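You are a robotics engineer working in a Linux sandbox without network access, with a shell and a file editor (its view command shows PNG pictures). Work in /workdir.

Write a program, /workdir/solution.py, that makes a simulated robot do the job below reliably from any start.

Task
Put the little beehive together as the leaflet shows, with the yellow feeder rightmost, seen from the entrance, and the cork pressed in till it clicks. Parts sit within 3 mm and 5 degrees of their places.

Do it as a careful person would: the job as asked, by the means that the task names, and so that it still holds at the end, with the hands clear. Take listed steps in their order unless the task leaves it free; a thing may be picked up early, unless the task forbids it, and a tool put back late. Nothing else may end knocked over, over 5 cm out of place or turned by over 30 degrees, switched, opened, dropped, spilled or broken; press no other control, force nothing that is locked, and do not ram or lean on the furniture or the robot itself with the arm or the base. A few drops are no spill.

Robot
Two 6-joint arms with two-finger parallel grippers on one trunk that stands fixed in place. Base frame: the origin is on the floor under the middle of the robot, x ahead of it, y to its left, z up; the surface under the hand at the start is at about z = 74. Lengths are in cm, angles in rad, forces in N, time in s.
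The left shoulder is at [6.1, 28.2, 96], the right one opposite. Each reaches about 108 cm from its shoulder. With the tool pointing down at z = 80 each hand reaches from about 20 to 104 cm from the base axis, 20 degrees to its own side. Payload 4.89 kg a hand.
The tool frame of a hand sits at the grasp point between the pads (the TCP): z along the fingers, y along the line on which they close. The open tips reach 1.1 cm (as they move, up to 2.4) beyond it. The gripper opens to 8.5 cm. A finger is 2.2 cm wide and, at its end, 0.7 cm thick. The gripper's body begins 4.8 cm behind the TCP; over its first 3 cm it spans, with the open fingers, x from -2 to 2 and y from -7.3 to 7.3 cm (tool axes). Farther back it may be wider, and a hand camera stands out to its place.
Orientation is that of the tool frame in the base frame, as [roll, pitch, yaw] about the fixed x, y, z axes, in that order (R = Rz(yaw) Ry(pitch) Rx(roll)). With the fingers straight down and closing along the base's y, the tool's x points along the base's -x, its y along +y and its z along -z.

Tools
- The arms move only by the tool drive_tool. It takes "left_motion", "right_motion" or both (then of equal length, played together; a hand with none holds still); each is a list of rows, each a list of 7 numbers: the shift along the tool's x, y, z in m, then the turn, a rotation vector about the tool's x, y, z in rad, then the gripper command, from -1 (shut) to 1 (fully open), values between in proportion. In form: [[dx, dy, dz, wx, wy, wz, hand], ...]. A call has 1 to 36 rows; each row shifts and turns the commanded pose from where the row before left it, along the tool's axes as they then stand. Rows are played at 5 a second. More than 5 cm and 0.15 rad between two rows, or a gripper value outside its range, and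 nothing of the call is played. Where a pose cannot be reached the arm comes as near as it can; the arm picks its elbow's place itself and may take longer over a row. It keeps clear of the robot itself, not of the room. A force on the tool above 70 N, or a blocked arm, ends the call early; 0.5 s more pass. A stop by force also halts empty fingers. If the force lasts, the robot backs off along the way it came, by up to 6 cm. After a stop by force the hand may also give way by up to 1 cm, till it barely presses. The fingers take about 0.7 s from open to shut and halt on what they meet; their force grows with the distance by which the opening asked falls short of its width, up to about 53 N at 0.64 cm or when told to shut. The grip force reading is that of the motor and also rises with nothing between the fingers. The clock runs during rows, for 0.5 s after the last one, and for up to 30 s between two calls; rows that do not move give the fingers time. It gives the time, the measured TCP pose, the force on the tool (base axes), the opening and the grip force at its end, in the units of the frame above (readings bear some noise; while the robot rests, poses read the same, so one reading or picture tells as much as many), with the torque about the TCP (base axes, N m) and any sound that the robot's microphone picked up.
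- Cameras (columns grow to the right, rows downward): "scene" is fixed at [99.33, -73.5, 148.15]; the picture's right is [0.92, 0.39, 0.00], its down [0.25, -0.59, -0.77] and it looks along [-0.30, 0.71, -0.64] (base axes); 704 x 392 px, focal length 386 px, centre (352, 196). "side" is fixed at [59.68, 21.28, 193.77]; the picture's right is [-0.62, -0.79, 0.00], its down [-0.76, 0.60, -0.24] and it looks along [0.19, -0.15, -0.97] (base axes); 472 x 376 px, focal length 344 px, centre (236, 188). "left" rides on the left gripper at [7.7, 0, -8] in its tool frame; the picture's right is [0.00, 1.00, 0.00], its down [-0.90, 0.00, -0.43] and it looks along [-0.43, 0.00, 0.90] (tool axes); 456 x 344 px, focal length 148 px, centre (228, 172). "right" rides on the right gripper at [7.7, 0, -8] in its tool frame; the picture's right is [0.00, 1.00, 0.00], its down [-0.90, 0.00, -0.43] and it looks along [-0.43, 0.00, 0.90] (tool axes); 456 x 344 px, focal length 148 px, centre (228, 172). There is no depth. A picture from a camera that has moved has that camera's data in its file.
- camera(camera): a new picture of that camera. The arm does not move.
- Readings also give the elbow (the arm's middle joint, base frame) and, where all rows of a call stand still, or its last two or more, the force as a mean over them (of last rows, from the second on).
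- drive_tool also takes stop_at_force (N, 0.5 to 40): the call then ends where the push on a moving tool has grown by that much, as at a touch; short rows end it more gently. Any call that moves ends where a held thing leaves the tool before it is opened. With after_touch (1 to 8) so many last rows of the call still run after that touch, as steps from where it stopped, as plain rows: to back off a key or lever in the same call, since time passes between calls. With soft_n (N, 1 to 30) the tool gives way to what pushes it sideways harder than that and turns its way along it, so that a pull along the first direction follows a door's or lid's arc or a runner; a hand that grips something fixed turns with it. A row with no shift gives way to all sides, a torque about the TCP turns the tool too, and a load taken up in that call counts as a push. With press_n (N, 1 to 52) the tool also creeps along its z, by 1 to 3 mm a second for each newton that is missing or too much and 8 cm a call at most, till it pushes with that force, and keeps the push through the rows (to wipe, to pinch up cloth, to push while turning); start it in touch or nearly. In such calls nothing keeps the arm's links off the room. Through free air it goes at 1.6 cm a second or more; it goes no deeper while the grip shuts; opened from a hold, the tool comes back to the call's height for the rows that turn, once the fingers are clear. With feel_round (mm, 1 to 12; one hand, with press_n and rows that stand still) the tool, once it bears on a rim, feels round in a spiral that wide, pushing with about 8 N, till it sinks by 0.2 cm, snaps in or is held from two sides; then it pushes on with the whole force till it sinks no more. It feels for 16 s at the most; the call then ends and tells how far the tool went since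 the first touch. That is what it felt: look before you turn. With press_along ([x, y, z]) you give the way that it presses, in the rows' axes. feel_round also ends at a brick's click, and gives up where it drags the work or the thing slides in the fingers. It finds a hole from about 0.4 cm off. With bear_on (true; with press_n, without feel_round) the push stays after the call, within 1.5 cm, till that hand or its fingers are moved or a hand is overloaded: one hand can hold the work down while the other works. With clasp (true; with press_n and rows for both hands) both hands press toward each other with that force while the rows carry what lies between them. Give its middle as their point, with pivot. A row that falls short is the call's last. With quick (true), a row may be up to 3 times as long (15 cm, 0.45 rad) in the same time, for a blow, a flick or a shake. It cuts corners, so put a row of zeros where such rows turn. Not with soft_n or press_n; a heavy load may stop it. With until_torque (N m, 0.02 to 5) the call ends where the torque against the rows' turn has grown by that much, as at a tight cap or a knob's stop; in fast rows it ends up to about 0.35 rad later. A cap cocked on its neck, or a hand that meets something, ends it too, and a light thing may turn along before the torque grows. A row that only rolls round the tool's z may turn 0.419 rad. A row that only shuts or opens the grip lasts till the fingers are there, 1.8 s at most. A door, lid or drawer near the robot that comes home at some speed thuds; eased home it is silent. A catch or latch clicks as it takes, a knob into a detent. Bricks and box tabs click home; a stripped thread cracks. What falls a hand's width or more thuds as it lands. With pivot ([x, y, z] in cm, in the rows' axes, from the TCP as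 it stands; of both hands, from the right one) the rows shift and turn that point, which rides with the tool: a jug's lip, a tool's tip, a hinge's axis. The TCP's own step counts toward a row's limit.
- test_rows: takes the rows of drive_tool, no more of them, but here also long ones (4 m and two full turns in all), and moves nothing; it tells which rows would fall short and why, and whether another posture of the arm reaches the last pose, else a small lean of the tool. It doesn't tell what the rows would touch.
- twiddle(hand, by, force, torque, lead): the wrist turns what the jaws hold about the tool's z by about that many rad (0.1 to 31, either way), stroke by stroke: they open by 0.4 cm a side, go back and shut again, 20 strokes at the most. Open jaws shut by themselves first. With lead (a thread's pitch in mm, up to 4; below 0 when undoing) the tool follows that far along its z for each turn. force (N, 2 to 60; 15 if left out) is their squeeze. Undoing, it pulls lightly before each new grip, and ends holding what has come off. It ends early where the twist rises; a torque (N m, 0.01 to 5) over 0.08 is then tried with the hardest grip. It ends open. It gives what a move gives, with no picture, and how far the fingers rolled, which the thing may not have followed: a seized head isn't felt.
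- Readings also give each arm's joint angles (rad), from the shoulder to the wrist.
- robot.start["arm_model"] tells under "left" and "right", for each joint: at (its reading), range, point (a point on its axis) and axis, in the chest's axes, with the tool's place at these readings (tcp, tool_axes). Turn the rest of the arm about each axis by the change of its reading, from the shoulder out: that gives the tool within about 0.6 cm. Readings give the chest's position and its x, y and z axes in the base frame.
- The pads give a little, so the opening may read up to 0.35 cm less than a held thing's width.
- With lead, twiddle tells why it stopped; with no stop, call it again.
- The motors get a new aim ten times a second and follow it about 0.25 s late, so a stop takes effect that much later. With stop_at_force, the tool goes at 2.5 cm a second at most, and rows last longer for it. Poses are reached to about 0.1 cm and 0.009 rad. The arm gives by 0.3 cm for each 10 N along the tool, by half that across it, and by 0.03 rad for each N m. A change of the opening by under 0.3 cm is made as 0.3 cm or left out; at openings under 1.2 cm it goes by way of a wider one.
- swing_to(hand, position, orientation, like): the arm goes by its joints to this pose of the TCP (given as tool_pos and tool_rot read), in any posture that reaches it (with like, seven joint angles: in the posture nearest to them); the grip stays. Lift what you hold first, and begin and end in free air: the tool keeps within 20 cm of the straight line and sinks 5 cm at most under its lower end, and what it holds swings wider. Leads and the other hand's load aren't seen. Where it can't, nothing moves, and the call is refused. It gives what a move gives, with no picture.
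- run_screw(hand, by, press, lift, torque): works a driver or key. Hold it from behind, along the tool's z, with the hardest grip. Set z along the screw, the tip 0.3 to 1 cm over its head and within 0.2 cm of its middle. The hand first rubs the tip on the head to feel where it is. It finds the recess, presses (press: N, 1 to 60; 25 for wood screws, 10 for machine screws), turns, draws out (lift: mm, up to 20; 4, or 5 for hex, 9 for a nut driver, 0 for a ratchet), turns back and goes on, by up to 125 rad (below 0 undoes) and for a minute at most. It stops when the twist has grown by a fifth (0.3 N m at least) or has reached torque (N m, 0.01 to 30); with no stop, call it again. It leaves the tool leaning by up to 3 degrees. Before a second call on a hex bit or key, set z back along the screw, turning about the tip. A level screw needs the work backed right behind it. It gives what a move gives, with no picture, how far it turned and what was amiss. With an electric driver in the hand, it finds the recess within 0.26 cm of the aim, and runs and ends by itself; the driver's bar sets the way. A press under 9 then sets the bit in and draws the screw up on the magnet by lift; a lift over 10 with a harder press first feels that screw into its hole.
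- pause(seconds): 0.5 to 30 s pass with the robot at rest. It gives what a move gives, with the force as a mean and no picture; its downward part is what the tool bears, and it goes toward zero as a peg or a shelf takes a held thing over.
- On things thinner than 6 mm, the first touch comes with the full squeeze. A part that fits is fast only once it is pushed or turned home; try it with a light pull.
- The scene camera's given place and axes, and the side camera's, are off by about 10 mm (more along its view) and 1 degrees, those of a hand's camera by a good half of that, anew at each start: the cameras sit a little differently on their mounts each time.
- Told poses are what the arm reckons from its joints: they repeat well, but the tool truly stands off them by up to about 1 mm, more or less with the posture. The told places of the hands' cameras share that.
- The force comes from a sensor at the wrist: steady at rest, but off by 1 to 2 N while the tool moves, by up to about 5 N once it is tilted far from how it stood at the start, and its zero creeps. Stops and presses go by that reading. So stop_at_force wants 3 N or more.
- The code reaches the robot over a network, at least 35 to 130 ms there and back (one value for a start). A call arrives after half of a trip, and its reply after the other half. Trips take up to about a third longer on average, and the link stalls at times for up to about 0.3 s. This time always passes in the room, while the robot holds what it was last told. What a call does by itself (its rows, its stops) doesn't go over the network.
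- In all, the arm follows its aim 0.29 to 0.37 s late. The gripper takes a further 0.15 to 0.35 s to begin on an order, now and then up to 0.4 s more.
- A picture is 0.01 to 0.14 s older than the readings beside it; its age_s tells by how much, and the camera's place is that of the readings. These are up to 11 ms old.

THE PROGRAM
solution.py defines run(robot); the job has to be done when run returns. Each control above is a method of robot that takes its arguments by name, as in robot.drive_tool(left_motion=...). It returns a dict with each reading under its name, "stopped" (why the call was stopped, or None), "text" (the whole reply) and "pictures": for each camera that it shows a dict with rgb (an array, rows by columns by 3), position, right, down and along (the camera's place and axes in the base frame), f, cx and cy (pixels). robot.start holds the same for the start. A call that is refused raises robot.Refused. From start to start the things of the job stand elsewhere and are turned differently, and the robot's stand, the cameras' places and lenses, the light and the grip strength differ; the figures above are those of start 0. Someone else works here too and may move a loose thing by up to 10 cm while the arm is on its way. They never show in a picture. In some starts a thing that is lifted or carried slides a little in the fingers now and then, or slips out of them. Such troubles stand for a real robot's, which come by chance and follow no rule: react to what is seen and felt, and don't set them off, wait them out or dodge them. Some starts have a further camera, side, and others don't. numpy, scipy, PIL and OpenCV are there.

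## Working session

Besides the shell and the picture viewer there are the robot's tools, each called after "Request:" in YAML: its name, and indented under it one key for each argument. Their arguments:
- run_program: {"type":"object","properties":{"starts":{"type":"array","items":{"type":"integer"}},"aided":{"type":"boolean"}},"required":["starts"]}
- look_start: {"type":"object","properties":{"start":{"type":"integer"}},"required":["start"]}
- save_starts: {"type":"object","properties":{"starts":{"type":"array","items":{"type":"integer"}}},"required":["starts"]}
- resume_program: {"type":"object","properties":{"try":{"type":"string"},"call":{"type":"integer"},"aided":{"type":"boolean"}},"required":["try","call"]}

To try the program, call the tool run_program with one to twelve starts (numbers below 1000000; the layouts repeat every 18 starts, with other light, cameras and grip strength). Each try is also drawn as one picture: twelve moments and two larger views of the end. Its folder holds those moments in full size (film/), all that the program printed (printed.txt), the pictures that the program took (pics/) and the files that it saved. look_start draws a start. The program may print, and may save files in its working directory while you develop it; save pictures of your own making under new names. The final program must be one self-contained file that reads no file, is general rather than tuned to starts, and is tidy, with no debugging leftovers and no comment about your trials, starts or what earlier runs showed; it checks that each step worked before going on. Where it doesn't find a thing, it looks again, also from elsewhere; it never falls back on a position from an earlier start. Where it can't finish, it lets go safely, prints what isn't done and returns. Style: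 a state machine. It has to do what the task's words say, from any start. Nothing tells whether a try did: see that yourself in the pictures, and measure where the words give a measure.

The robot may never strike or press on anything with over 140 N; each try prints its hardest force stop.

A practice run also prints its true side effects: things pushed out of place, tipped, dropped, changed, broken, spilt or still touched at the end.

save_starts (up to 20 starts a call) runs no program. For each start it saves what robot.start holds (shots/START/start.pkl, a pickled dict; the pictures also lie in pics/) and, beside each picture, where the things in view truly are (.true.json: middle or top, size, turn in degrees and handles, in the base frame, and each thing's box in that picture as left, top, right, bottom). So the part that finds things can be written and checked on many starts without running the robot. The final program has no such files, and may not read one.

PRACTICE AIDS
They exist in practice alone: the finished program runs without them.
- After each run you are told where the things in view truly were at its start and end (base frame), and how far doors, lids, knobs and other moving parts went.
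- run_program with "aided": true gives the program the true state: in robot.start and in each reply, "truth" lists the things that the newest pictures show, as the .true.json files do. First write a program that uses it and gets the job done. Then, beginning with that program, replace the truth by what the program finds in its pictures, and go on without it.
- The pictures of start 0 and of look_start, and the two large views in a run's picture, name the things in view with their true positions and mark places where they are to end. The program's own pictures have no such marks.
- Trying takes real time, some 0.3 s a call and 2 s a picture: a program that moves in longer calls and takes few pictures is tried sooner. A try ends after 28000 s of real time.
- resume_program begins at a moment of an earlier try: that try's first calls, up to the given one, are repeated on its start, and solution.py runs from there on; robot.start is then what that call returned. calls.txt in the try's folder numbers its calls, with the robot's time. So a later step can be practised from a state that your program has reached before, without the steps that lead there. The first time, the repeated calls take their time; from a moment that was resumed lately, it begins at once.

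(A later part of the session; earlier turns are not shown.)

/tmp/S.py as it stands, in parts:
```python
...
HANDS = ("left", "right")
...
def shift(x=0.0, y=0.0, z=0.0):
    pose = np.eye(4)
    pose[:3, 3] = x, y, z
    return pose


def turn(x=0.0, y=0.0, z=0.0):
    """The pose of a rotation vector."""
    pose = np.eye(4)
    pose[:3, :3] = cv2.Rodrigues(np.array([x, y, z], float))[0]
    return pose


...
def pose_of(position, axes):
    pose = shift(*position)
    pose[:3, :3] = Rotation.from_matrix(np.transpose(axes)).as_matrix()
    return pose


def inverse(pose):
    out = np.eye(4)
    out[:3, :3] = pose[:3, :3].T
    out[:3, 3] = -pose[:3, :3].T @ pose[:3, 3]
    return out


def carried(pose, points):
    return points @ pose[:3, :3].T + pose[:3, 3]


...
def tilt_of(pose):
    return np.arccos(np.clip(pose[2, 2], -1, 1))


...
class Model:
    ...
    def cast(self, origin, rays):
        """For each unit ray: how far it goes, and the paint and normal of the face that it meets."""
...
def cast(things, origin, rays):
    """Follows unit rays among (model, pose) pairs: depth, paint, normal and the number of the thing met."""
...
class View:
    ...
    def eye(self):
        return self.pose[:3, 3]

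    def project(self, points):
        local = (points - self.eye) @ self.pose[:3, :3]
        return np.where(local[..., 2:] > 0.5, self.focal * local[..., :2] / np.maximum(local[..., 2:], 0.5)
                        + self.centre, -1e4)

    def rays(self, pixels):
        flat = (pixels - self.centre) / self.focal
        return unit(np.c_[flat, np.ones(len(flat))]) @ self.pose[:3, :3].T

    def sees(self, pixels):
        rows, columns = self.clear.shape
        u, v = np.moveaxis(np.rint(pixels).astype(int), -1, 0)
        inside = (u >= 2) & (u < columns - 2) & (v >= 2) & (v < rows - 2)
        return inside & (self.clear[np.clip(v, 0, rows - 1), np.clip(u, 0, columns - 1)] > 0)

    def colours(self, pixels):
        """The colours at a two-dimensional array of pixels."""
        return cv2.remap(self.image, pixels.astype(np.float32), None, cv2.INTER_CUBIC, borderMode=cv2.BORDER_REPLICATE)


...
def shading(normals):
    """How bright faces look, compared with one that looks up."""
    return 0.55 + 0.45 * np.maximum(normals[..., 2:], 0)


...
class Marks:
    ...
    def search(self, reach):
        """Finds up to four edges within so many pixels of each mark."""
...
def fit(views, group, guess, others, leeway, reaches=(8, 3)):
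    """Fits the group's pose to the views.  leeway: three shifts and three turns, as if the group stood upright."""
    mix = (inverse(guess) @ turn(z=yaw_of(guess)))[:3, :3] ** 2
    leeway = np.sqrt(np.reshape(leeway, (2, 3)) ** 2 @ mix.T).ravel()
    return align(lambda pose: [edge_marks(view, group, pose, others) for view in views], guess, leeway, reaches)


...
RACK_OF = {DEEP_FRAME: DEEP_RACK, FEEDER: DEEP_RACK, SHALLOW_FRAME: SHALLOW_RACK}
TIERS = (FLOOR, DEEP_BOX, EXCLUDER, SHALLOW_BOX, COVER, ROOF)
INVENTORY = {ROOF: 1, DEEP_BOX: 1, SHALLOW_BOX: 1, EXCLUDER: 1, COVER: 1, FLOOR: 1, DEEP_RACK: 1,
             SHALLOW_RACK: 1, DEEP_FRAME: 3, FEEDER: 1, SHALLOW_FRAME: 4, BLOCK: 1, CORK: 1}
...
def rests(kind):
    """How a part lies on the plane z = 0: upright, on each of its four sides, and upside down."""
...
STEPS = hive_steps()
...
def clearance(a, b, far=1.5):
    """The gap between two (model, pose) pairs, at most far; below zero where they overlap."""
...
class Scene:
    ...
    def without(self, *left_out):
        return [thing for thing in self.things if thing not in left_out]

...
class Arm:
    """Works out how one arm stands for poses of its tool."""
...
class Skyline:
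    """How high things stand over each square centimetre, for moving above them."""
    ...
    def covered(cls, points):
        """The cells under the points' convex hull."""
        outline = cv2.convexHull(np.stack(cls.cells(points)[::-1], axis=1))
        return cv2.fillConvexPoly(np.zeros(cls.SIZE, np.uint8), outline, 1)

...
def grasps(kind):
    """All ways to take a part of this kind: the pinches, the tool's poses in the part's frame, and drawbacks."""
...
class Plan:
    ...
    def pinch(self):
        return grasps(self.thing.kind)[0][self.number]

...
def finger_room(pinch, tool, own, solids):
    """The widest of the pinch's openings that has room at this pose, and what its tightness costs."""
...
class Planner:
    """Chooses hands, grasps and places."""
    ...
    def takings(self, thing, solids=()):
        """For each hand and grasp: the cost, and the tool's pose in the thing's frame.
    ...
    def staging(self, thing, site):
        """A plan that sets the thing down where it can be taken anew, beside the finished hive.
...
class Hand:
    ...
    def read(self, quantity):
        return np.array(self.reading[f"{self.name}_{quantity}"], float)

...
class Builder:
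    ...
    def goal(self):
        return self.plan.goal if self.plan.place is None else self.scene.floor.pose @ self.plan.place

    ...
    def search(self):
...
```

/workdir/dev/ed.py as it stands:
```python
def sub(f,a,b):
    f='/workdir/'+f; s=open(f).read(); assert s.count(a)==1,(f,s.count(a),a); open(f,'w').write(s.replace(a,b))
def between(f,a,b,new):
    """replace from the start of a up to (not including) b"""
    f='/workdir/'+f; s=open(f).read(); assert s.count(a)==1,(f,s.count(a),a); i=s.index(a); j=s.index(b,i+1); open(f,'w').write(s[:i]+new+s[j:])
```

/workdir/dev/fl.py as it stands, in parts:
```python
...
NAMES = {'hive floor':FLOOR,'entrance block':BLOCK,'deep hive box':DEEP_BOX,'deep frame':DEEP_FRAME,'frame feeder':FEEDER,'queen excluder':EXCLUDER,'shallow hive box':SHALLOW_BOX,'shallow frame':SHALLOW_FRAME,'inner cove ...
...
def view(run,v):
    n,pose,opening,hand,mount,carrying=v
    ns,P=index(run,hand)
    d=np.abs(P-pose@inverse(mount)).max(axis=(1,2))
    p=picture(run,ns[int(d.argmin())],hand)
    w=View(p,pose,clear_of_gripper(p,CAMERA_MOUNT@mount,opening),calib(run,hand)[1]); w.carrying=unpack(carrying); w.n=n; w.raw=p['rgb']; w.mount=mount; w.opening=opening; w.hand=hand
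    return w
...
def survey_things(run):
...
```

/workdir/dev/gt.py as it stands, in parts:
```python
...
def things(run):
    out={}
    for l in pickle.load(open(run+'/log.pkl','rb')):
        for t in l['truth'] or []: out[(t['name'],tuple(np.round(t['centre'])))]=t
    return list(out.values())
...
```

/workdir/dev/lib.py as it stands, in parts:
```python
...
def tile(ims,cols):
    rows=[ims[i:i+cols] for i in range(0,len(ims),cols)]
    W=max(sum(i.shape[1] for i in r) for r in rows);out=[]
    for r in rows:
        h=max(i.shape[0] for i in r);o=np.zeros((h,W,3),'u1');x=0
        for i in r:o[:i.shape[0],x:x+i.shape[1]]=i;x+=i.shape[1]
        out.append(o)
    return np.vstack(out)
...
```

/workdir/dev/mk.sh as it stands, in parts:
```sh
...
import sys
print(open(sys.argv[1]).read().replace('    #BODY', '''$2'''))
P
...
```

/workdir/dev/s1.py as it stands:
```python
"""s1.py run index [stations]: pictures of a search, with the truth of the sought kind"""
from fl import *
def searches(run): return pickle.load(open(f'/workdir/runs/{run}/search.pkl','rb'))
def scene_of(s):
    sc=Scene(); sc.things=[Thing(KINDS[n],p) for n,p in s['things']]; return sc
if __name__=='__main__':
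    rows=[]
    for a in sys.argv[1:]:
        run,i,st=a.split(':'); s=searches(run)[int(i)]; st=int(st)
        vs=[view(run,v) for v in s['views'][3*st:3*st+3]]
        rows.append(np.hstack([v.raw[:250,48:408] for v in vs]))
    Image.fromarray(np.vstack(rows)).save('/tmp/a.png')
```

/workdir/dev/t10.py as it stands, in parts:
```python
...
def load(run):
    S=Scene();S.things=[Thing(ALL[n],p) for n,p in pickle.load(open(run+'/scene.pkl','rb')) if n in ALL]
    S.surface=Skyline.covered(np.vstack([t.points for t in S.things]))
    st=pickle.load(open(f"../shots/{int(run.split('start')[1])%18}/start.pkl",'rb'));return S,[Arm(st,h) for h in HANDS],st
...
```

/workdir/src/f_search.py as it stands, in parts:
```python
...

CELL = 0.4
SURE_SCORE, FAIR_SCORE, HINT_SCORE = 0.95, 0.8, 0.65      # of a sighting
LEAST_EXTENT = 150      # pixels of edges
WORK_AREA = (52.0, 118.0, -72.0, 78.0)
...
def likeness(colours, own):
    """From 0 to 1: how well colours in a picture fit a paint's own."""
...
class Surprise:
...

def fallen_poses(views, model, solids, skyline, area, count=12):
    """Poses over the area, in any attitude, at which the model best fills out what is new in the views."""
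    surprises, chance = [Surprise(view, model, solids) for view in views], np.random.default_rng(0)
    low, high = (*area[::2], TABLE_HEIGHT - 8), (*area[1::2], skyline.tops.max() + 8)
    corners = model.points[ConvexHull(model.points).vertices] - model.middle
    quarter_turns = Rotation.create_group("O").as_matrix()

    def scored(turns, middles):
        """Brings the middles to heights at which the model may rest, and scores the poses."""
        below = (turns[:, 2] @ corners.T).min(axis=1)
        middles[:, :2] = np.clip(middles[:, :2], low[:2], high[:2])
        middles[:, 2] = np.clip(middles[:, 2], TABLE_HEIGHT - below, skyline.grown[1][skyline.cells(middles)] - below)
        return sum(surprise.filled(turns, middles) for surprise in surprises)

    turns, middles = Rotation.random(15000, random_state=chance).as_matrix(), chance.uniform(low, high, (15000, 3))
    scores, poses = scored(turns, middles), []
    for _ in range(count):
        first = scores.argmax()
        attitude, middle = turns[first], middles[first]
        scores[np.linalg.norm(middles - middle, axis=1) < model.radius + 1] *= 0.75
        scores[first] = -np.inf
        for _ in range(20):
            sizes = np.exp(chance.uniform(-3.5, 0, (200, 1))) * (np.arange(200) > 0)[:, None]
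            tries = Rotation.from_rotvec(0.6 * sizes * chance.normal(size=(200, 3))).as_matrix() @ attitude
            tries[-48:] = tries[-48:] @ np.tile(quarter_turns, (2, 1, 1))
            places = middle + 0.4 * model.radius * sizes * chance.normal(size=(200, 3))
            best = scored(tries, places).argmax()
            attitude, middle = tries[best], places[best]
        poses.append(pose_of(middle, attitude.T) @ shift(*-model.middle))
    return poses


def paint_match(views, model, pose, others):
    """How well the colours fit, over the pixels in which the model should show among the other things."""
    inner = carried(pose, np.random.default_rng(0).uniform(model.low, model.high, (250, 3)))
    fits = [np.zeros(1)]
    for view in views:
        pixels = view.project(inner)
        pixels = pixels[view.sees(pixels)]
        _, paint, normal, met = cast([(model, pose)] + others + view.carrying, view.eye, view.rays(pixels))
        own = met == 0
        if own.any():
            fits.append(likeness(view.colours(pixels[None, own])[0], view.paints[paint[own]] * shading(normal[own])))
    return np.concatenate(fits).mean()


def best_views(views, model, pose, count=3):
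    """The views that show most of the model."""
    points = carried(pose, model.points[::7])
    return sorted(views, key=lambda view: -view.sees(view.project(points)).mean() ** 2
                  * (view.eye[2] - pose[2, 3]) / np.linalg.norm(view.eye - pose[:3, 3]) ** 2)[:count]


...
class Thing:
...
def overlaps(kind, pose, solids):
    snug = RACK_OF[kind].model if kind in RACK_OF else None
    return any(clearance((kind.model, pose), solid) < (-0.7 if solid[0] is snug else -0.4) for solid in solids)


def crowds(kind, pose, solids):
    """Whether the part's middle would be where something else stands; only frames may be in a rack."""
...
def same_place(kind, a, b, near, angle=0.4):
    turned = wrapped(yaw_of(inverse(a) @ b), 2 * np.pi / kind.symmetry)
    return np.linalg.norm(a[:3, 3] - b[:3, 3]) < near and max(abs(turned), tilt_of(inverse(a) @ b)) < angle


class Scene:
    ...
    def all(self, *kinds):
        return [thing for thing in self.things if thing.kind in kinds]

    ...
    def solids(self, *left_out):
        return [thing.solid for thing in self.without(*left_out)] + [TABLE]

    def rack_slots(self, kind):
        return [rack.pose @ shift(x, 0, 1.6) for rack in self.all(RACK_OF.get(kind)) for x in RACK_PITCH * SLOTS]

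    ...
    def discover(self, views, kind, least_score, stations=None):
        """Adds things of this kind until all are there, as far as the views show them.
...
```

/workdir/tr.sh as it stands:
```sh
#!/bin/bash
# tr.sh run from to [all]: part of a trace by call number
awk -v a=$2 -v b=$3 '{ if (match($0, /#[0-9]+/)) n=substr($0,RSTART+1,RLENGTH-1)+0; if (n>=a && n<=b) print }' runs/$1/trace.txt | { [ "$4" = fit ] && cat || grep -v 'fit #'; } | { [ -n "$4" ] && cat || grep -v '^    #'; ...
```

View /tmp/a.png

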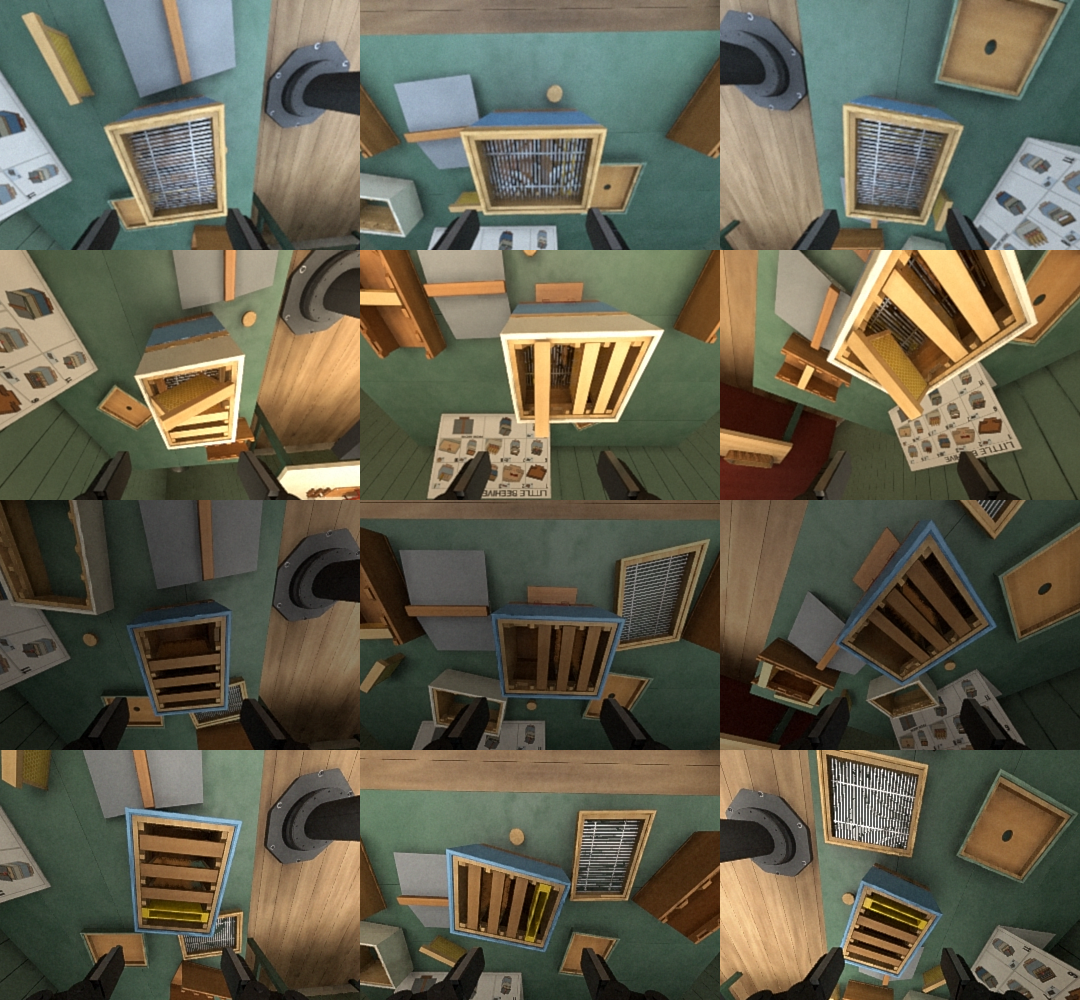

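```bash
cd /workdir/dev && cat > /tmp/e7.py <<'EOF'
import sys; sys.path.insert(0,'/workdir/dev')
from ed import *
f='src/f_search.py'
between(f,"    def fallen_sightings(self","    def discover(self",'''    def open_places(self, kind):
        """The places in the hive and in the racks into which a dropped part of this kind may have fallen."""
        if not self.hive:
            return self.rack_slots(kind)
        level = max(thing.place[2, 3] for thing in self.hive if thing.kind in TIERS)
        places = [self.floor.pose @ place for each, place in STEPS[len(self.hive) - 1:]
                  if (each is kind or each in RACK_OF and RACK_OF[each] is RACK_OF.get(kind)) and place[2, 3] < level + 12]
        return places + self.rack_slots(kind)

    def fallen_sightings(self, views, kind, point):
        """Scores and poses round the point at which the views show a part of this kind in any attitude."""
        others, group, found = self.solids(), [(kind.model, np.eye(4))], []
        upside_down = shift(*kind.model.middle) @ turn(x=np.pi) @ shift(*-kind.model.middle)
        front, back = np.flatnonzero(self.surface.any(axis=1))[[0, -1]] + Skyline.CORNER[0]
        x, y = np.clip(point[0], front, back), point[1]
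        area = (max(x - 20, front - 3), min(x + 20, back + 4 - kind.model.radius), y - 20, y + 20)
        guesses = places = [pose for pose in self.open_places(kind) if not overlaps(kind, pose, others)]
        for pose in fallen_poses(views, kind.model, others, Skyline(self.things), area):
            if not any(same_place(kind, pose, guess, 0.5, 0.15) for guess in guesses):
                guesses = guesses + [pose, pose @ upside_down]
        for guess in guesses:
            near = best_views(views, kind.model, guess)
            result = fit(near, group, guess, others, (0.5, 0.5, 0.4, 0.12, 0.12, 0.12), (8, 4, 2))
            if result.match > 0.35 and result.extent > LEAST_EXTENT / 2 and not overlaps(kind, result.pose, others):
                in_place = any(same_place(kind, result.pose, place, 0.8, 0.1) for place in places)
                found.append((result.match + 0.7 * paint_match(near, kind.model, result.pose, others) + 0.1 * in_place,
                              result.pose))
        return found

''')
EOF
python /tmp/e7.py; cat > s2.py <<'EOF'
"""replay the fallen search on saved searches: first station whose views have the lost part within 22 cm"""
from s1 import *
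import time, multiprocessing as mp
def cases(prefix):
    out=[]
    for d in sorted(glob.glob(f'/workdir/runs/{prefix}*')):
        run=os.path.basename(d)
        if os.path.exists(d+'/search.pkl'): out+=[(run,i) for i,s in enumerate(searches(run)) if s['views']]
    return out
def setup(run,i):
    s=searches(run)[i]; sc=scene_of(s)
    sc.surface=Skyline.covered(np.vstack([t.points for t in survey_things(run)]))
    floor=sc.floor
    for t in sc.things:
        rel=inverse(floor.pose)@t.pose
        if t is floor: t.place=np.eye(4)
        elif any(k is t.kind and same_place(k,rel,p,0.5) for k,p in STEPS): t.place=rel
    kind=[k for k in INVENTORY if k.pinches and len(sc.all(k))<INVENTORY[k]][0]
    T=[t for t in s['truth'][0] if NAMES.get(t['name']) is kind]
    T=max(T,key=lambda t:min([np.linalg.norm(t['centre']-x.middle) for x in sc.all(kind)]+[99])) if T else None
    return s,sc,kind,T
def go(c):
    run,i=c; s,sc,kind,T=setup(run,i); t0=time.time()
    vs=[view(run,v) for v in s['views'][:3]]; point=carried(s['last'],kind.model.middle)
    F=sorted(sc.fallen_sightings(vs,kind,point),key=lambda e:-e[0]); L=[]
    for sco,p in F:
        if not any(same_place(kind,p,q,0.5,0.2) for _,q in L): L.append((sco,p))
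    c0=np.array(T['centre']) if T else np.zeros(3)
    return f"{run[-2:]}:{i} {kind.name[:13]:13s} {c0.round(0)} t{T and T['tilt']} d{np.linalg.norm((c0-point)[:2]):.0f} {time.time()-t0:.0f}s "+' '.join(f"({a:.2f} e{np.linalg.norm(Thing(kind,p).middle-c0):.1f} t{np.degrees(tilt_of(p)):.0f})" for a,p in L[:3])
if __name__=='__main__':
    C=cases(sys.argv[1])
    if len(sys.argv)>2: C=[c for c in C if f'{c[0][-2:]}:{c[1]}' in sys.argv[2:]]
    with mp.Pool(2) as P:
        for l in P.imap(go,C): print(l,flush=True)
EOF
export OMP_NUM_THREADS=1 OPENBLAS_NUM_THREADS=1; python s2.py 025
```

```text
60:0 feeder        [79.  5. 83.] t0 d0 9s (1.22 e0.4 t2) (0.95 e1.6 t92) (0.93 e3.1 t90)
61:0 deep frame    [75. 45. 80.] t0 d0 10s (1.35 e4.5 t2) (1.34 e0.2 t2) (1.29 e0.5 t5)
61:1 shallow frame [86. -4. 77.] t0 d7 9s (1.08 e0.0 t2) (0.79 e0.8 t178) (0.79 e0.1 t179)
62:0 shallow frame [ 83. -10.  99.] t31 d1 8s (1.61 e38.5 t2) (1.00 e28.3 t125) (0.81 e1.1 t146)
63:0 deep frame    [80. 39. 81.] t3 d1 10s (1.48 e0.2 t3) (1.25 e0.6 t93) (1.20 e0.5 t84)
63:1 deep frame    [93. 30. 75.] t89 d7 4s (1.10 e0.1 t88) (0.77 e0.5 t93) (0.73 e19.1 t5)
64:0 deep frame    [80. -1. 83.] t0 d0 4s (1.20 e0.2 t1) (0.98 e26.6 t29) (0.83 e39.0 t4)
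65:0 deep frame    [76. 47. 80.] t0 d0 5s (1.55 e8.6 t0) (1.50 e0.2 t2) (1.43 e4.4 t2)
65:1 deep frame    [67. 48. 80.] t0 d0 4s (1.48 e0.1 t1) (1.35 e8.7 t2) (1.24 e13.1 t2)
65:2 deep frame    [80. 21. 79.] t84 d10 3s (0.90 e0.8 t74)
66:0 deep box      [87.  8. 84.] t3 d1 15s 
67:0 deep box      [87. -8. 82.] t21 d6 15s 
67:1 deep box      [96. -6. 80.] t0 d15 4s 
67:2 deep box      [80.  4. 83.] t0 d0 5s (1.17 e0.1 t0) (0.60 e21.1 t34)
68:0 entrance bloc [68. -9. 76.] t153 d4 6s (1.52 e0.2 t153) (1.49 e0.1 t27) (1.18 e0.3 t43)
69:0 deep frame    [75. -1. 80.] t84 d9 5s (1.61 e36.9 t3) (1.07 e35.9 t0) (1.03 e38.3 t0)
69:1 deep frame    [75. -1. 80.] t84 d4 4s (1.42 e36.0 t3) (1.31 e36.9 t1) (0.89 e38.4 t0)
70:0 deep frame    [71.  4. 79.] t84 d11 4s (1.64 e29.2 t0) (1.56 e29.3 t0)
70:1 deep frame    [89. 29. 79.] t0 d0 3s (1.44 e10.9 t1) (1.26 e15.2 t1) (1.17 e0.2 t1)
70:2 feeder        [71. 34. 80.] t0 d0 9s (1.30 e0.3 t2) (0.99 e0.3 t99) (0.91 e0.6 t87)
70:3 feeder        [71. 34. 80.] t0 d0 4s (1.30 e0.3 t2) (0.93 e0.3 t91) (0.92 e0.6 t90)
70:4 feeder        [71. 34. 80.] t0 d0 4s (1.31 e0.4 t3) (0.96 e0.1 t97) (0.92 e0.7 t81)
70:5 queen exclude [80. -6. 90.] t0 d0 12s (1.26 e0.1 t0) (0.80 e0.8 t8) (0.76 e1.4 t6)
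71:0 cork          [69.  2. 75.] t180 d7 8s (1.35 e0.2 t179) (1.18 e0.4 t150)
71:1 cork          [77. 11. 75.] t51 d6 3s (1.14 e0.3 t23) (1.11 e0.5 t22) (0.99 e0.4 t75)
```

```bash
cd /workdir/dev && cat > s3.py <<'EOF'
"""planner state at the end of a run: why no plan"""
from s2 import *
import re
def arms_of(run):
    st=pickle.load(open(f"/workdir/shots/{int(run.split('start')[1])%18}/start.pkl",'rb'))
    return [Arm(st,h) for h in HANDS]
def state(run,i=-1):
    s,sc,kind,T=setup(run,i)
    l=[l for l in open(f'/workdir/runs/{run}/trace.txt') if 'FOUND' in l][i]
    v=np.array(re.search(r'\[(.*?)\]',l)[1].split(),float); th=Thing(kind,shift(*v[:3])@turn(*np.radians(v[3:]))); sc.things.append(th)
    return sc,th,Planner(arms_of(run),sc)
if __name__=='__main__':
  for run in sys.argv[1:]:
    sc,th,pl=state(run); solids=sc.solids(th); P,G,D=grasps(th.kind)
    print(run,th.kind.name,th.middle,th.pose[2,:3],'near',[(t.kind.name,round(float(clearance(th.solid,t.solid,6)),1)) for t in sc.without(th) if clearance(th.solid,t.solid,6)<6])
    c0,ways=pl.takings(th); c1,_=pl.takings(th,solids)
    ok=[(s,n) for s in (0,1) for n in range(len(P)) if np.isfinite(c1[s,0,n])]
    room=[(s,n) for s,n in ok if finger_room(P[n],th.pose@ways[s,n],th.solid,solids)[0]]
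    print('   reach',np.isfinite(c0).sum(),'links',len(ok),'room',len(room),[(s,P[n].width,round(float(c1[s,0,n]),1)) for s,n in room[:6]])
    t0=time.time(); p=pl.staging(th,sc.floor.pose); print('   plan',p and (p.side,p.pinch.width,round(p.cost,1),p.goal[:3,3],p.goal[2,:3]),round(time.time()-t0))
EOF
export OMP_NUM_THREADS=1 OPENBLAS_NUM_THREADS=1; python s3.py 025_start63 025_start68 025_start71 025_start61; cd ..; ./tr.sh 025_start61 395 470 | grep -v "hold\|hive \[" | cut -c1-210 | head -40; ./tr.sh 025_start63 180 200 | cut -c1-200 | head -30
```

```text
025_start63 deep frame [92.64 29.91 74.83] [1.   0.01 0.03] near [('queen excluder', 1.9), ('inner cover', 0.7), ('deep rack', 3.9)]
   reach 6 links 6 room 0 []
   plan None 24
025_start68 entrance block [67.78 -8.72 76.53] [-0.43  0.15 -0.89] near [('roof', 0.1), ('floor', 0.4)]
   reach 12 links 12 room 0 []
   plan None 4
025_start71 cork [76.71 11.37 75.18] [-0.27 -0.28  0.92] near [('queen excluder', -0.1), ('floor', 0.9)]
   reach 217 links 209 room 0 []
   plan None 24
025_start61 shallow frame [85.78 -4.47 77.33] [-0.03 -0.    1.  ] near [('roof', 1.4), ('deep box', 0.5), ('floor', 0.7), ('feeder', 1.5)]
   reach 269 links 194 room 0 []
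   plan None 9
CARRY #396 real 1004
SEAT #399 real 1008
 lower 2.8 -> 2.79
 lower -0.5 [0. 0.] -> -0.01
CHECK #409 real 1023
 misfit aside 0.07 proud 0.01
 CHECKED shallow frame m 0.79 0.80 aside 0.07 proud 0.01 OK err [ 0.1 -0.09 0.07] yaw -0.7 tilt 0.1/0
CHOOSE #413 real 1025
APPROACH #413 real 1036
 locate shallow frame True err [ 0.18 -0.1 -0.03] yaw -0.2 tilt 0.0/0
GRASP #415 real 1043
 TROUBLE Trouble("the shallow frame wasn't between the fingers")
RECOVER #418 real 1045
CHOOSE #419 real 1046
APPROACH #419 real 1058
 locate shallow frame True err [ 0.22 -0.12 -0.02] yaw -0.1 tilt 0.0/0
GRASP #421 real 1063
 TROUBLE Trouble("the shallow frame wasn't between the fingers")
RECOVER #424 real 1065
CHOOSE #425 real 1066
APPROACH #425 real 1078
 locate shallow frame True err [ 0.21 -0.12 -0.02] yaw -0.1 tilt 0.0/0
GRASP #427 real 1083
 locate shallow frame True err [ 0.2 -0.11 -0.05] yaw -0.2 tilt 0.0/0
 locate shallow frame True err [ 0.2 -0.12 -0.06] yaw -0.2 tilt 0.0/0
CARRY #434 real 1092
SEAT #437 real 1100
 lower 2.8 -> 2.75
 lower -0.5 [0. 0.] -> 0.79
 lower -0.5 [0. 0.14] -> 0.73
 lower -0.5 [ 0. -0.14] -> -0.31
CHECK #459 real 1125
 misfit aside 0.02 proud 0.03
 CHECKED shallow frame m 0.77 0.79 aside 0.02 proud 0.03 OK err [-0.05 -0.08 0.06] yaw 0.4 tilt 0.0/0
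CHOOSE #463 real 1128
FINISH #463 real 1138
 hold [-0.01 0. -0.07 -0. -0.12 -0. ] err [-0.39 -0.01 -0.15] yaw 0.2 tilt 0.4/3
 hive [ 82.74 -0.1 74.04 -0.04 0.03 -93.04] err [-0.05 -0. 0.09] yaw -0.0 tilt 0.0/0
 hold [-0.01 0. -0.07 -0. -0.12 -0. ] err [-0.41 -0.01 -0.19] yaw 0.2 tilt 0.4/3
 hive [ 82.78 -0.11 74.05 0.02 -0.02 -93.04] err [-0.03 -0.01 0.1 ] yaw -0.0 tilt 0.0/0
 lower -0.5 [ 0. -0.28] -> 8.09
 hold [-0.01 0. -0.07 -0. -0.12 -0. ] err [-0.43 0.05 -0.21] yaw -0.4 tilt 0.2/4
 hive [ 82.76 -0.14 74.03 -0.02 0.01 -93.06] err [-0.03 -0.04 0.08] yaw -0.1 tilt 0.0/0
 hold [-0.01 0. -0.07 -0. -0.12 -0. ] err [-0.42 0.08 -0.19] yaw -0.3 tilt 0.1/4
 hive [ 82.76 -0.12 74.03 -0.02 0.01 -93.02] err [-0.04 -0.02 0.08] yaw -0.0 tilt 0.0/0
 lower -0.5 [0.14 0.14] -> 8.03
 hold [-0.01 0. -0.07 -0. -0.12 -0. ] err [-0.4 0.01 -0.19] yaw 0.2 tilt 0.2/4
 hive [ 82.75 -0.12 74.07 -0.04 0.04 -93.07] err [-0.04 -0.02 0.12] yaw -0.1 tilt 0.1/0
 hold [-0.01 0. -0.07 -0. -0.12 -0. ] err [-0.43 0.03 -0.19] yaw 0.2 tilt 0.2/4
 hive [ 82.75 -0.1 74.05 -0.05 0.05 -92.99] err [-0.04 0. 0.1 ] yaw 0.0 tilt 0.1/0
 lower -0.5 [-0.14 -0.14] -> 8.08
 hold [-0.01 0. -0.07 -0. -0.12 -0. ] err [-0.37 0.08 -0.22] yaw -0.1 tilt 0.1/4
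 hive [ 82.78 -0.1 74.03 -0.02 0.02 -93.17] err [-0.02 -0. 0.08] yaw -0.2 tilt 0.0/0
 hold [-0.01 0. -0.07 -0. -0.12 -0. ] err [-0.42 0.09 -0.22] yaw -0.2 tilt 0.1/4
 hive [ 82.77 -0.11 74.04 -0. 0.01 -93.04] err [-0.03 -0.01 0.09] yaw -0.0 tilt 0.0/0
 lower -0.5 [-0.14 0.14] -> 8.04
 hold [-0.01 0. -0.07 -0. -0.12 -0. ] err [-0.37 0.06 -0.17] yaw -0.1 tilt 0.1/4
 hive [ 82.76 -0.12 74.04 -0.01 0.01 -93.06] err [-0.04 -0.02 0.09] yaw -0.1 tilt 0.0/0
```

```bash
cd /workdir/dev && cat > /tmp/e8.py <<'EOF'
import sys; sys.path.insert(0,'/workdir/dev')
from ed import *
f='src/f_search.py'
sub(f,"def fallen_poses(views, model, solids, skyline, area, count=12):\n    \"\"\"Poses over the area, in any attitude, at which the model best fills out what is new in the views.\"\"\"\n",
"def fallen_poses(views, kind, solids, skyline, area, count=12):\n    \"\"\"Poses over the area, in any attitude, at which the part best fills out what is new in the views.\"\"\"\n    model = kind.model\n")
between(f,"    turns, middles = Rotation.random(15000","    scores, poses = scored",'''    turns = (Rotation.from_rotvec(chance.uniform(-1, 1, (15000, 3)) * [0.2, 0.2, np.pi]).as_matrix()
             @ chance.choice(rests(kind) + 3 * rests(kind)[:1], 15000)[:, :3, :3])
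    middles = chance.uniform(low, high, (len(turns), 3))
''')
sub(f,"fallen_poses(views, kind.model, others,","fallen_poses(views, kind, others,")
between(f,"def paint_match(","def best_views(",'''def paint_match(views, model, pose, others, absent=False):
    """How well the colours fit where the model should show among the others: its own, or if it is absent, theirs."""
    inner = carried(pose, np.random.default_rng(0).uniform(model.low, model.high, (250, 3)))
    fits = [np.zeros(1)]
    for view in views:
        pixels = view.project(inner)
        pixels = pixels[view.sees(pixels)]
        _, paint, normal, met = cast([(model, pose)] + others + view.carrying, view.eye, view.rays(pixels))
        own = met == 0
        if absent:
            _, paint, normal, _ = cast(others, view.eye, view.rays(pixels))
        if own.any():
            fits.append(likeness(view.colours(pixels[None, own])[0], view.paints[paint[own]] * shading(normal[own])))
    return np.concatenate(fits).mean()


''')
sub(f,"        guesses = places = [pose for pose in self.open_places(kind) if not overlaps(kind, pose, others)]",
"        frames = [thing.solid for thing in self.all(*RACK_OF)]\n        guesses = places = [pose for pose in self.open_places(kind) if kind not in RACK_OF or not crowds(kind, pose, frames)]")
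between(f,"            if result.match > 0.35 and result.extent","        return found\n\n    def discover",'''            if result.match > 0.35 and result.extent > LEAST_EXTENT / 2:
                present, absent = (paint_match(near, kind.model, result.pose, others, each) for each in (False, True))
                in_place = any(same_place(kind, result.pose, place, 0.8, 0.1) for place in places)
                found.append((result.match + 0.7 * present - 0.5 * max(absent - 0.5 * present, 0) + 0.1 * in_place
                              - 0.15 * overlaps(kind, result.pose, others), result.pose))
                if DEBUG: DEBUG.append((found[-1], result.match, present, absent, overlaps(kind, result.pose, others)))
''')
sub(f,"CELL = 0.4\n","CELL = 0.4\nDEBUG = []\n")
EOF
python /tmp/e8.py; python - <<'EOF'
s=open('s2.py').read()
s=s.replace("    F=sorted(","    S.DEBUG[:]=[None]\n    F=sorted(").replace("""f"({a:.2f} e{np.linalg.norm(Thing(kind,p).middle-c0):.1f} t{np.degrees(tilt_of(p)):.0f})\"""","""f"({a:.2f} e{np.linalg.norm(Thing(kind,p).middle-c0):.1f} t{np.degrees(tilt_of(p)):.0f} "+'%.2f %.2f %.2f %d)'%[d[1:] for d in S.DEBUG[1:] if d[0][1] is p][0]""").replace("L[:3]","L[:2]")
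open('s2.py','w').write(s)
EOF
export OMP_NUM_THREADS=1 OPENBLAS_NUM_THREADS=1; python s2.py 025
```

```text
60:0 feeder        [79.  5. 83.] t0 d0 11s (1.22 e0.4 t2 0.77 0.49 0.08 0) (1.07 e0.7 t9 0.76 0.43 0.06 0)
61:0 deep frame    [75. 45. 80.] t0 d0 11s (1.23 e0.2 t2 0.75 0.70 0.55 0) (1.16 e0.7 t8 0.75 0.72 0.55 0)
61:1 shallow frame [86. -4. 77.] t0 d7 9s (1.08 e0.0 t2 0.72 0.51 0.16 0) (0.84 e0.1 t178 0.49 0.50 0.15 0)
62:0 shallow frame [ 83. -10.  99.] t31 d1 9s (0.19 e37.8 t9 0.35 0.16 0.64 0)
63:0 deep frame    [80. 39. 81.] t3 d1 5s (1.49 e0.2 t4 0.82 0.81 0.40 0) (1.18 e0.3 t176 0.61 0.81 0.41 0)
63:1 deep frame    [93. 30. 75.] t89 d7 10s (1.10 e0.1 t88 0.72 0.54 0.02 0) (0.87 e22.5 t60 0.52 0.72 0.38 1)
64:0 deep frame    [80. -1. 83.] t0 d0 5s (1.17 e0.2 t1 0.58 0.74 0.42 0) (0.94 e26.2 t31 0.53 0.58 0.06 0)
65:0 deep frame    [76. 47. 80.] t0 d0 4s (1.43 e0.2 t2 0.86 0.77 0.51 0) (0.97 e1.8 t12 0.51 0.76 0.52 0)
65:1 deep frame    [67. 48. 80.] t0 d0 5s (1.42 e0.1 t1 0.81 0.81 0.53 0) (1.09 e0.2 t177 0.62 0.78 0.55 0)
65:2 deep frame    [80. 21. 79.] t84 d10 4s (0.89 e0.3 t175 0.48 0.59 0.11 0) (0.82 e0.3 t6 0.39 0.61 0.11 0)
66:0 deep box      [87.  8. 84.] t3 d1 19s 
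67:0 deep box      [87. -8. 82.] t21 d6 18s 
67:1 deep box      [96. -6. 80.] t0 d15 6s (1.19 e0.1 t0 0.76 0.62 0.11 0) (0.91 e0.6 t2 0.50 0.59 0.11 0)
67:2 deep box      [80.  4. 83.] t0 d0 6s (1.17 e0.1 t0 0.77 0.43 0.16 0)
68:0 entrance bloc [68. -9. 76.] t153 d4 8s (1.52 e0.2 t153 0.91 0.87 0.01 0) (1.50 e0.1 t26 0.90 0.86 0.01 0)
69:0 deep frame    [75. -1. 80.] t84 d9 5s (0.84 e39.5 t5 0.62 0.35 0.44 0) (0.65 e9.6 t142 0.36 0.63 0.30 1)
69:1 deep frame    [75. -1. 80.] t84 d4 5s (0.62 e5.6 t90 0.41 0.57 0.36 1) (0.60 e7.9 t90 0.38 0.54 0.29 1)
70:0 deep frame    [71.  4. 79.] t84 d11 4s (0.83 e0.1 t176 0.44 0.56 0.09 0)
70:1 deep frame    [89. 29. 79.] t0 d0 4s (1.17 e0.2 t1 0.74 0.62 0.04 0) (0.93 e0.2 t180 0.50 0.61 0.04 0)
70:2 feeder        [71. 34. 80.] t0 d0 5s (1.30 e0.3 t2 0.82 0.55 0.06 0) (0.88 e0.2 t178 0.59 0.41 0.06 0)
70:3 feeder        [71. 34. 80.] t0 d0 11s (1.30 e0.3 t2 0.83 0.53 0.07 0) (1.27 e0.2 t2 0.81 0.52 0.07 0)
70:4 feeder        [71. 34. 80.] t0 d0 5s (1.31 e0.4 t3 0.84 0.53 0.07 0) (1.27 e0.3 t2 0.80 0.52 0.07 0)
70:5 queen exclude [80. -6. 90.] t0 d0 14s (1.26 e0.1 t0 0.75 0.58 0.21 0) (0.92 e0.6 t180 0.58 0.48 0.18 0)
71:0 cork          [69.  2. 75.] t180 d7 8s (1.35 e0.2 t178 0.81 0.77 0.04 0) (1.25 e0.6 t0 0.87 0.75 0.04 1)
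71:1 cork          [77. 11. 75.] t51 d6 7s (1.13 e0.5 t28 0.74 0.57 0.11 0) (1.13 e0.3 t18 0.72 0.58 0.08 0)
```

```bash
cd /workdir/dev && cat > /tmp/e9.py <<'EOF'
import sys; sys.path.insert(0,'/workdir/dev')
from ed import *
f='src/f_search.py'
sub(f,"    scores, poses = scored(turns, middles), []","    scores, found = scored(turns, middles), []")
sub(f,'''        poses.append(pose_of(middle, attitude.T) @ shift(*-model.middle))
    return poses
''','''        tries, places = attitude @ quarter_turns, np.tile(middle, (24, 1))
        found += zip(scored(tries, places), tries, places)
    return [pose_of(middle, attitude.T) @ shift(*-model.middle)
            for score, attitude, middle in sorted(found, key=lambda each: -each[0]) if score > 0]
''')
sub(f,'''        upside_down = shift(*kind.model.middle) @ turn(x=np.pi) @ shift(*-kind.model.middle)
''','')
sub(f,'''            if not any(same_place(kind, pose, guess, 0.5, 0.15) for guess in guesses):
                guesses = guesses + [pose, pose @ upside_down]
''','''            if len(guesses) < 30 and not any(same_place(kind, pose, guess, 0.6, 0.15) for guess in guesses):
                guesses = guesses + [pose]
''')
sub(f,"(0.5, 0.5, 0.4, 0.12, 0.12, 0.12), (8, 4, 2))","(0.6, 0.6, 0.5, 0.15, 0.15, 0.15), (12, 8, 4, 2))")
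EOF
python /tmp/e9.py; export OMP_NUM_THREADS=1 OPENBLAS_NUM_THREADS=1; python s2.py 025 62:0 63:1 65:2 66:0 67:0 69:0 70:0 71:0 71:1 61:1;  python s1.py 025_start66:-1:0 025_start71:1:0
```

```text
61:1 shallow frame [86. -4. 77.] t0 d7 9s (1.08 e0.0 t2 0.72 0.51 0.16 0) (0.84 e0.1 t178 0.50 0.48 0.18 0)
62:0 shallow frame [ 83. -10.  99.] t31 d1 8s (0.93 e0.6 t149 0.45 0.68 0.23 0) (0.85 e0.4 t22 0.37 0.68 0.24 0)
63:1 deep frame    [93. 30. 75.] t89 d7 9s (1.10 e0.1 t88 0.72 0.54 0.02 0) (0.91 e19.9 t8 0.59 0.56 0.43 0)
65:2 deep frame    [80. 21. 79.] t84 d10 9s (1.14 e0.1 t84 0.70 0.62 0.10 0) (0.86 e0.3 t12 0.43 0.61 0.12 0)
66:0 deep box      [87.  8. 84.] t3 d1 17s (0.69 e2.4 t3 0.43 0.38 0.17 0) (0.49 e1.4 t177 0.35 0.42 0.22 1)
67:0 deep box      [87. -8. 82.] t21 d6 14s 
69:0 deep frame    [75. -1. 80.] t84 d9 5s (0.84 e8.7 t72 0.43 0.59 0.31 0) (0.78 e9.1 t115 0.39 0.57 0.31 0)
70:0 deep frame    [71.  4. 79.] t84 d11 4s (1.11 e0.2 t84 0.69 0.60 0.08 0) (0.81 e0.2 t172 0.42 0.55 0.09 0)
71:0 cork          [69.  2. 75.] t180 d7 8s (1.36 e0.2 t180 0.82 0.76 0.04 0) (1.25 e0.6 t1 0.87 0.75 0.04 1)
71:1 cork          [77. 11. 75.] t51 d6 8s (1.31 e0.2 t53 0.86 0.64 0.09 0) (1.13 e0.5 t32 0.73 0.57 0.12 0)
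```

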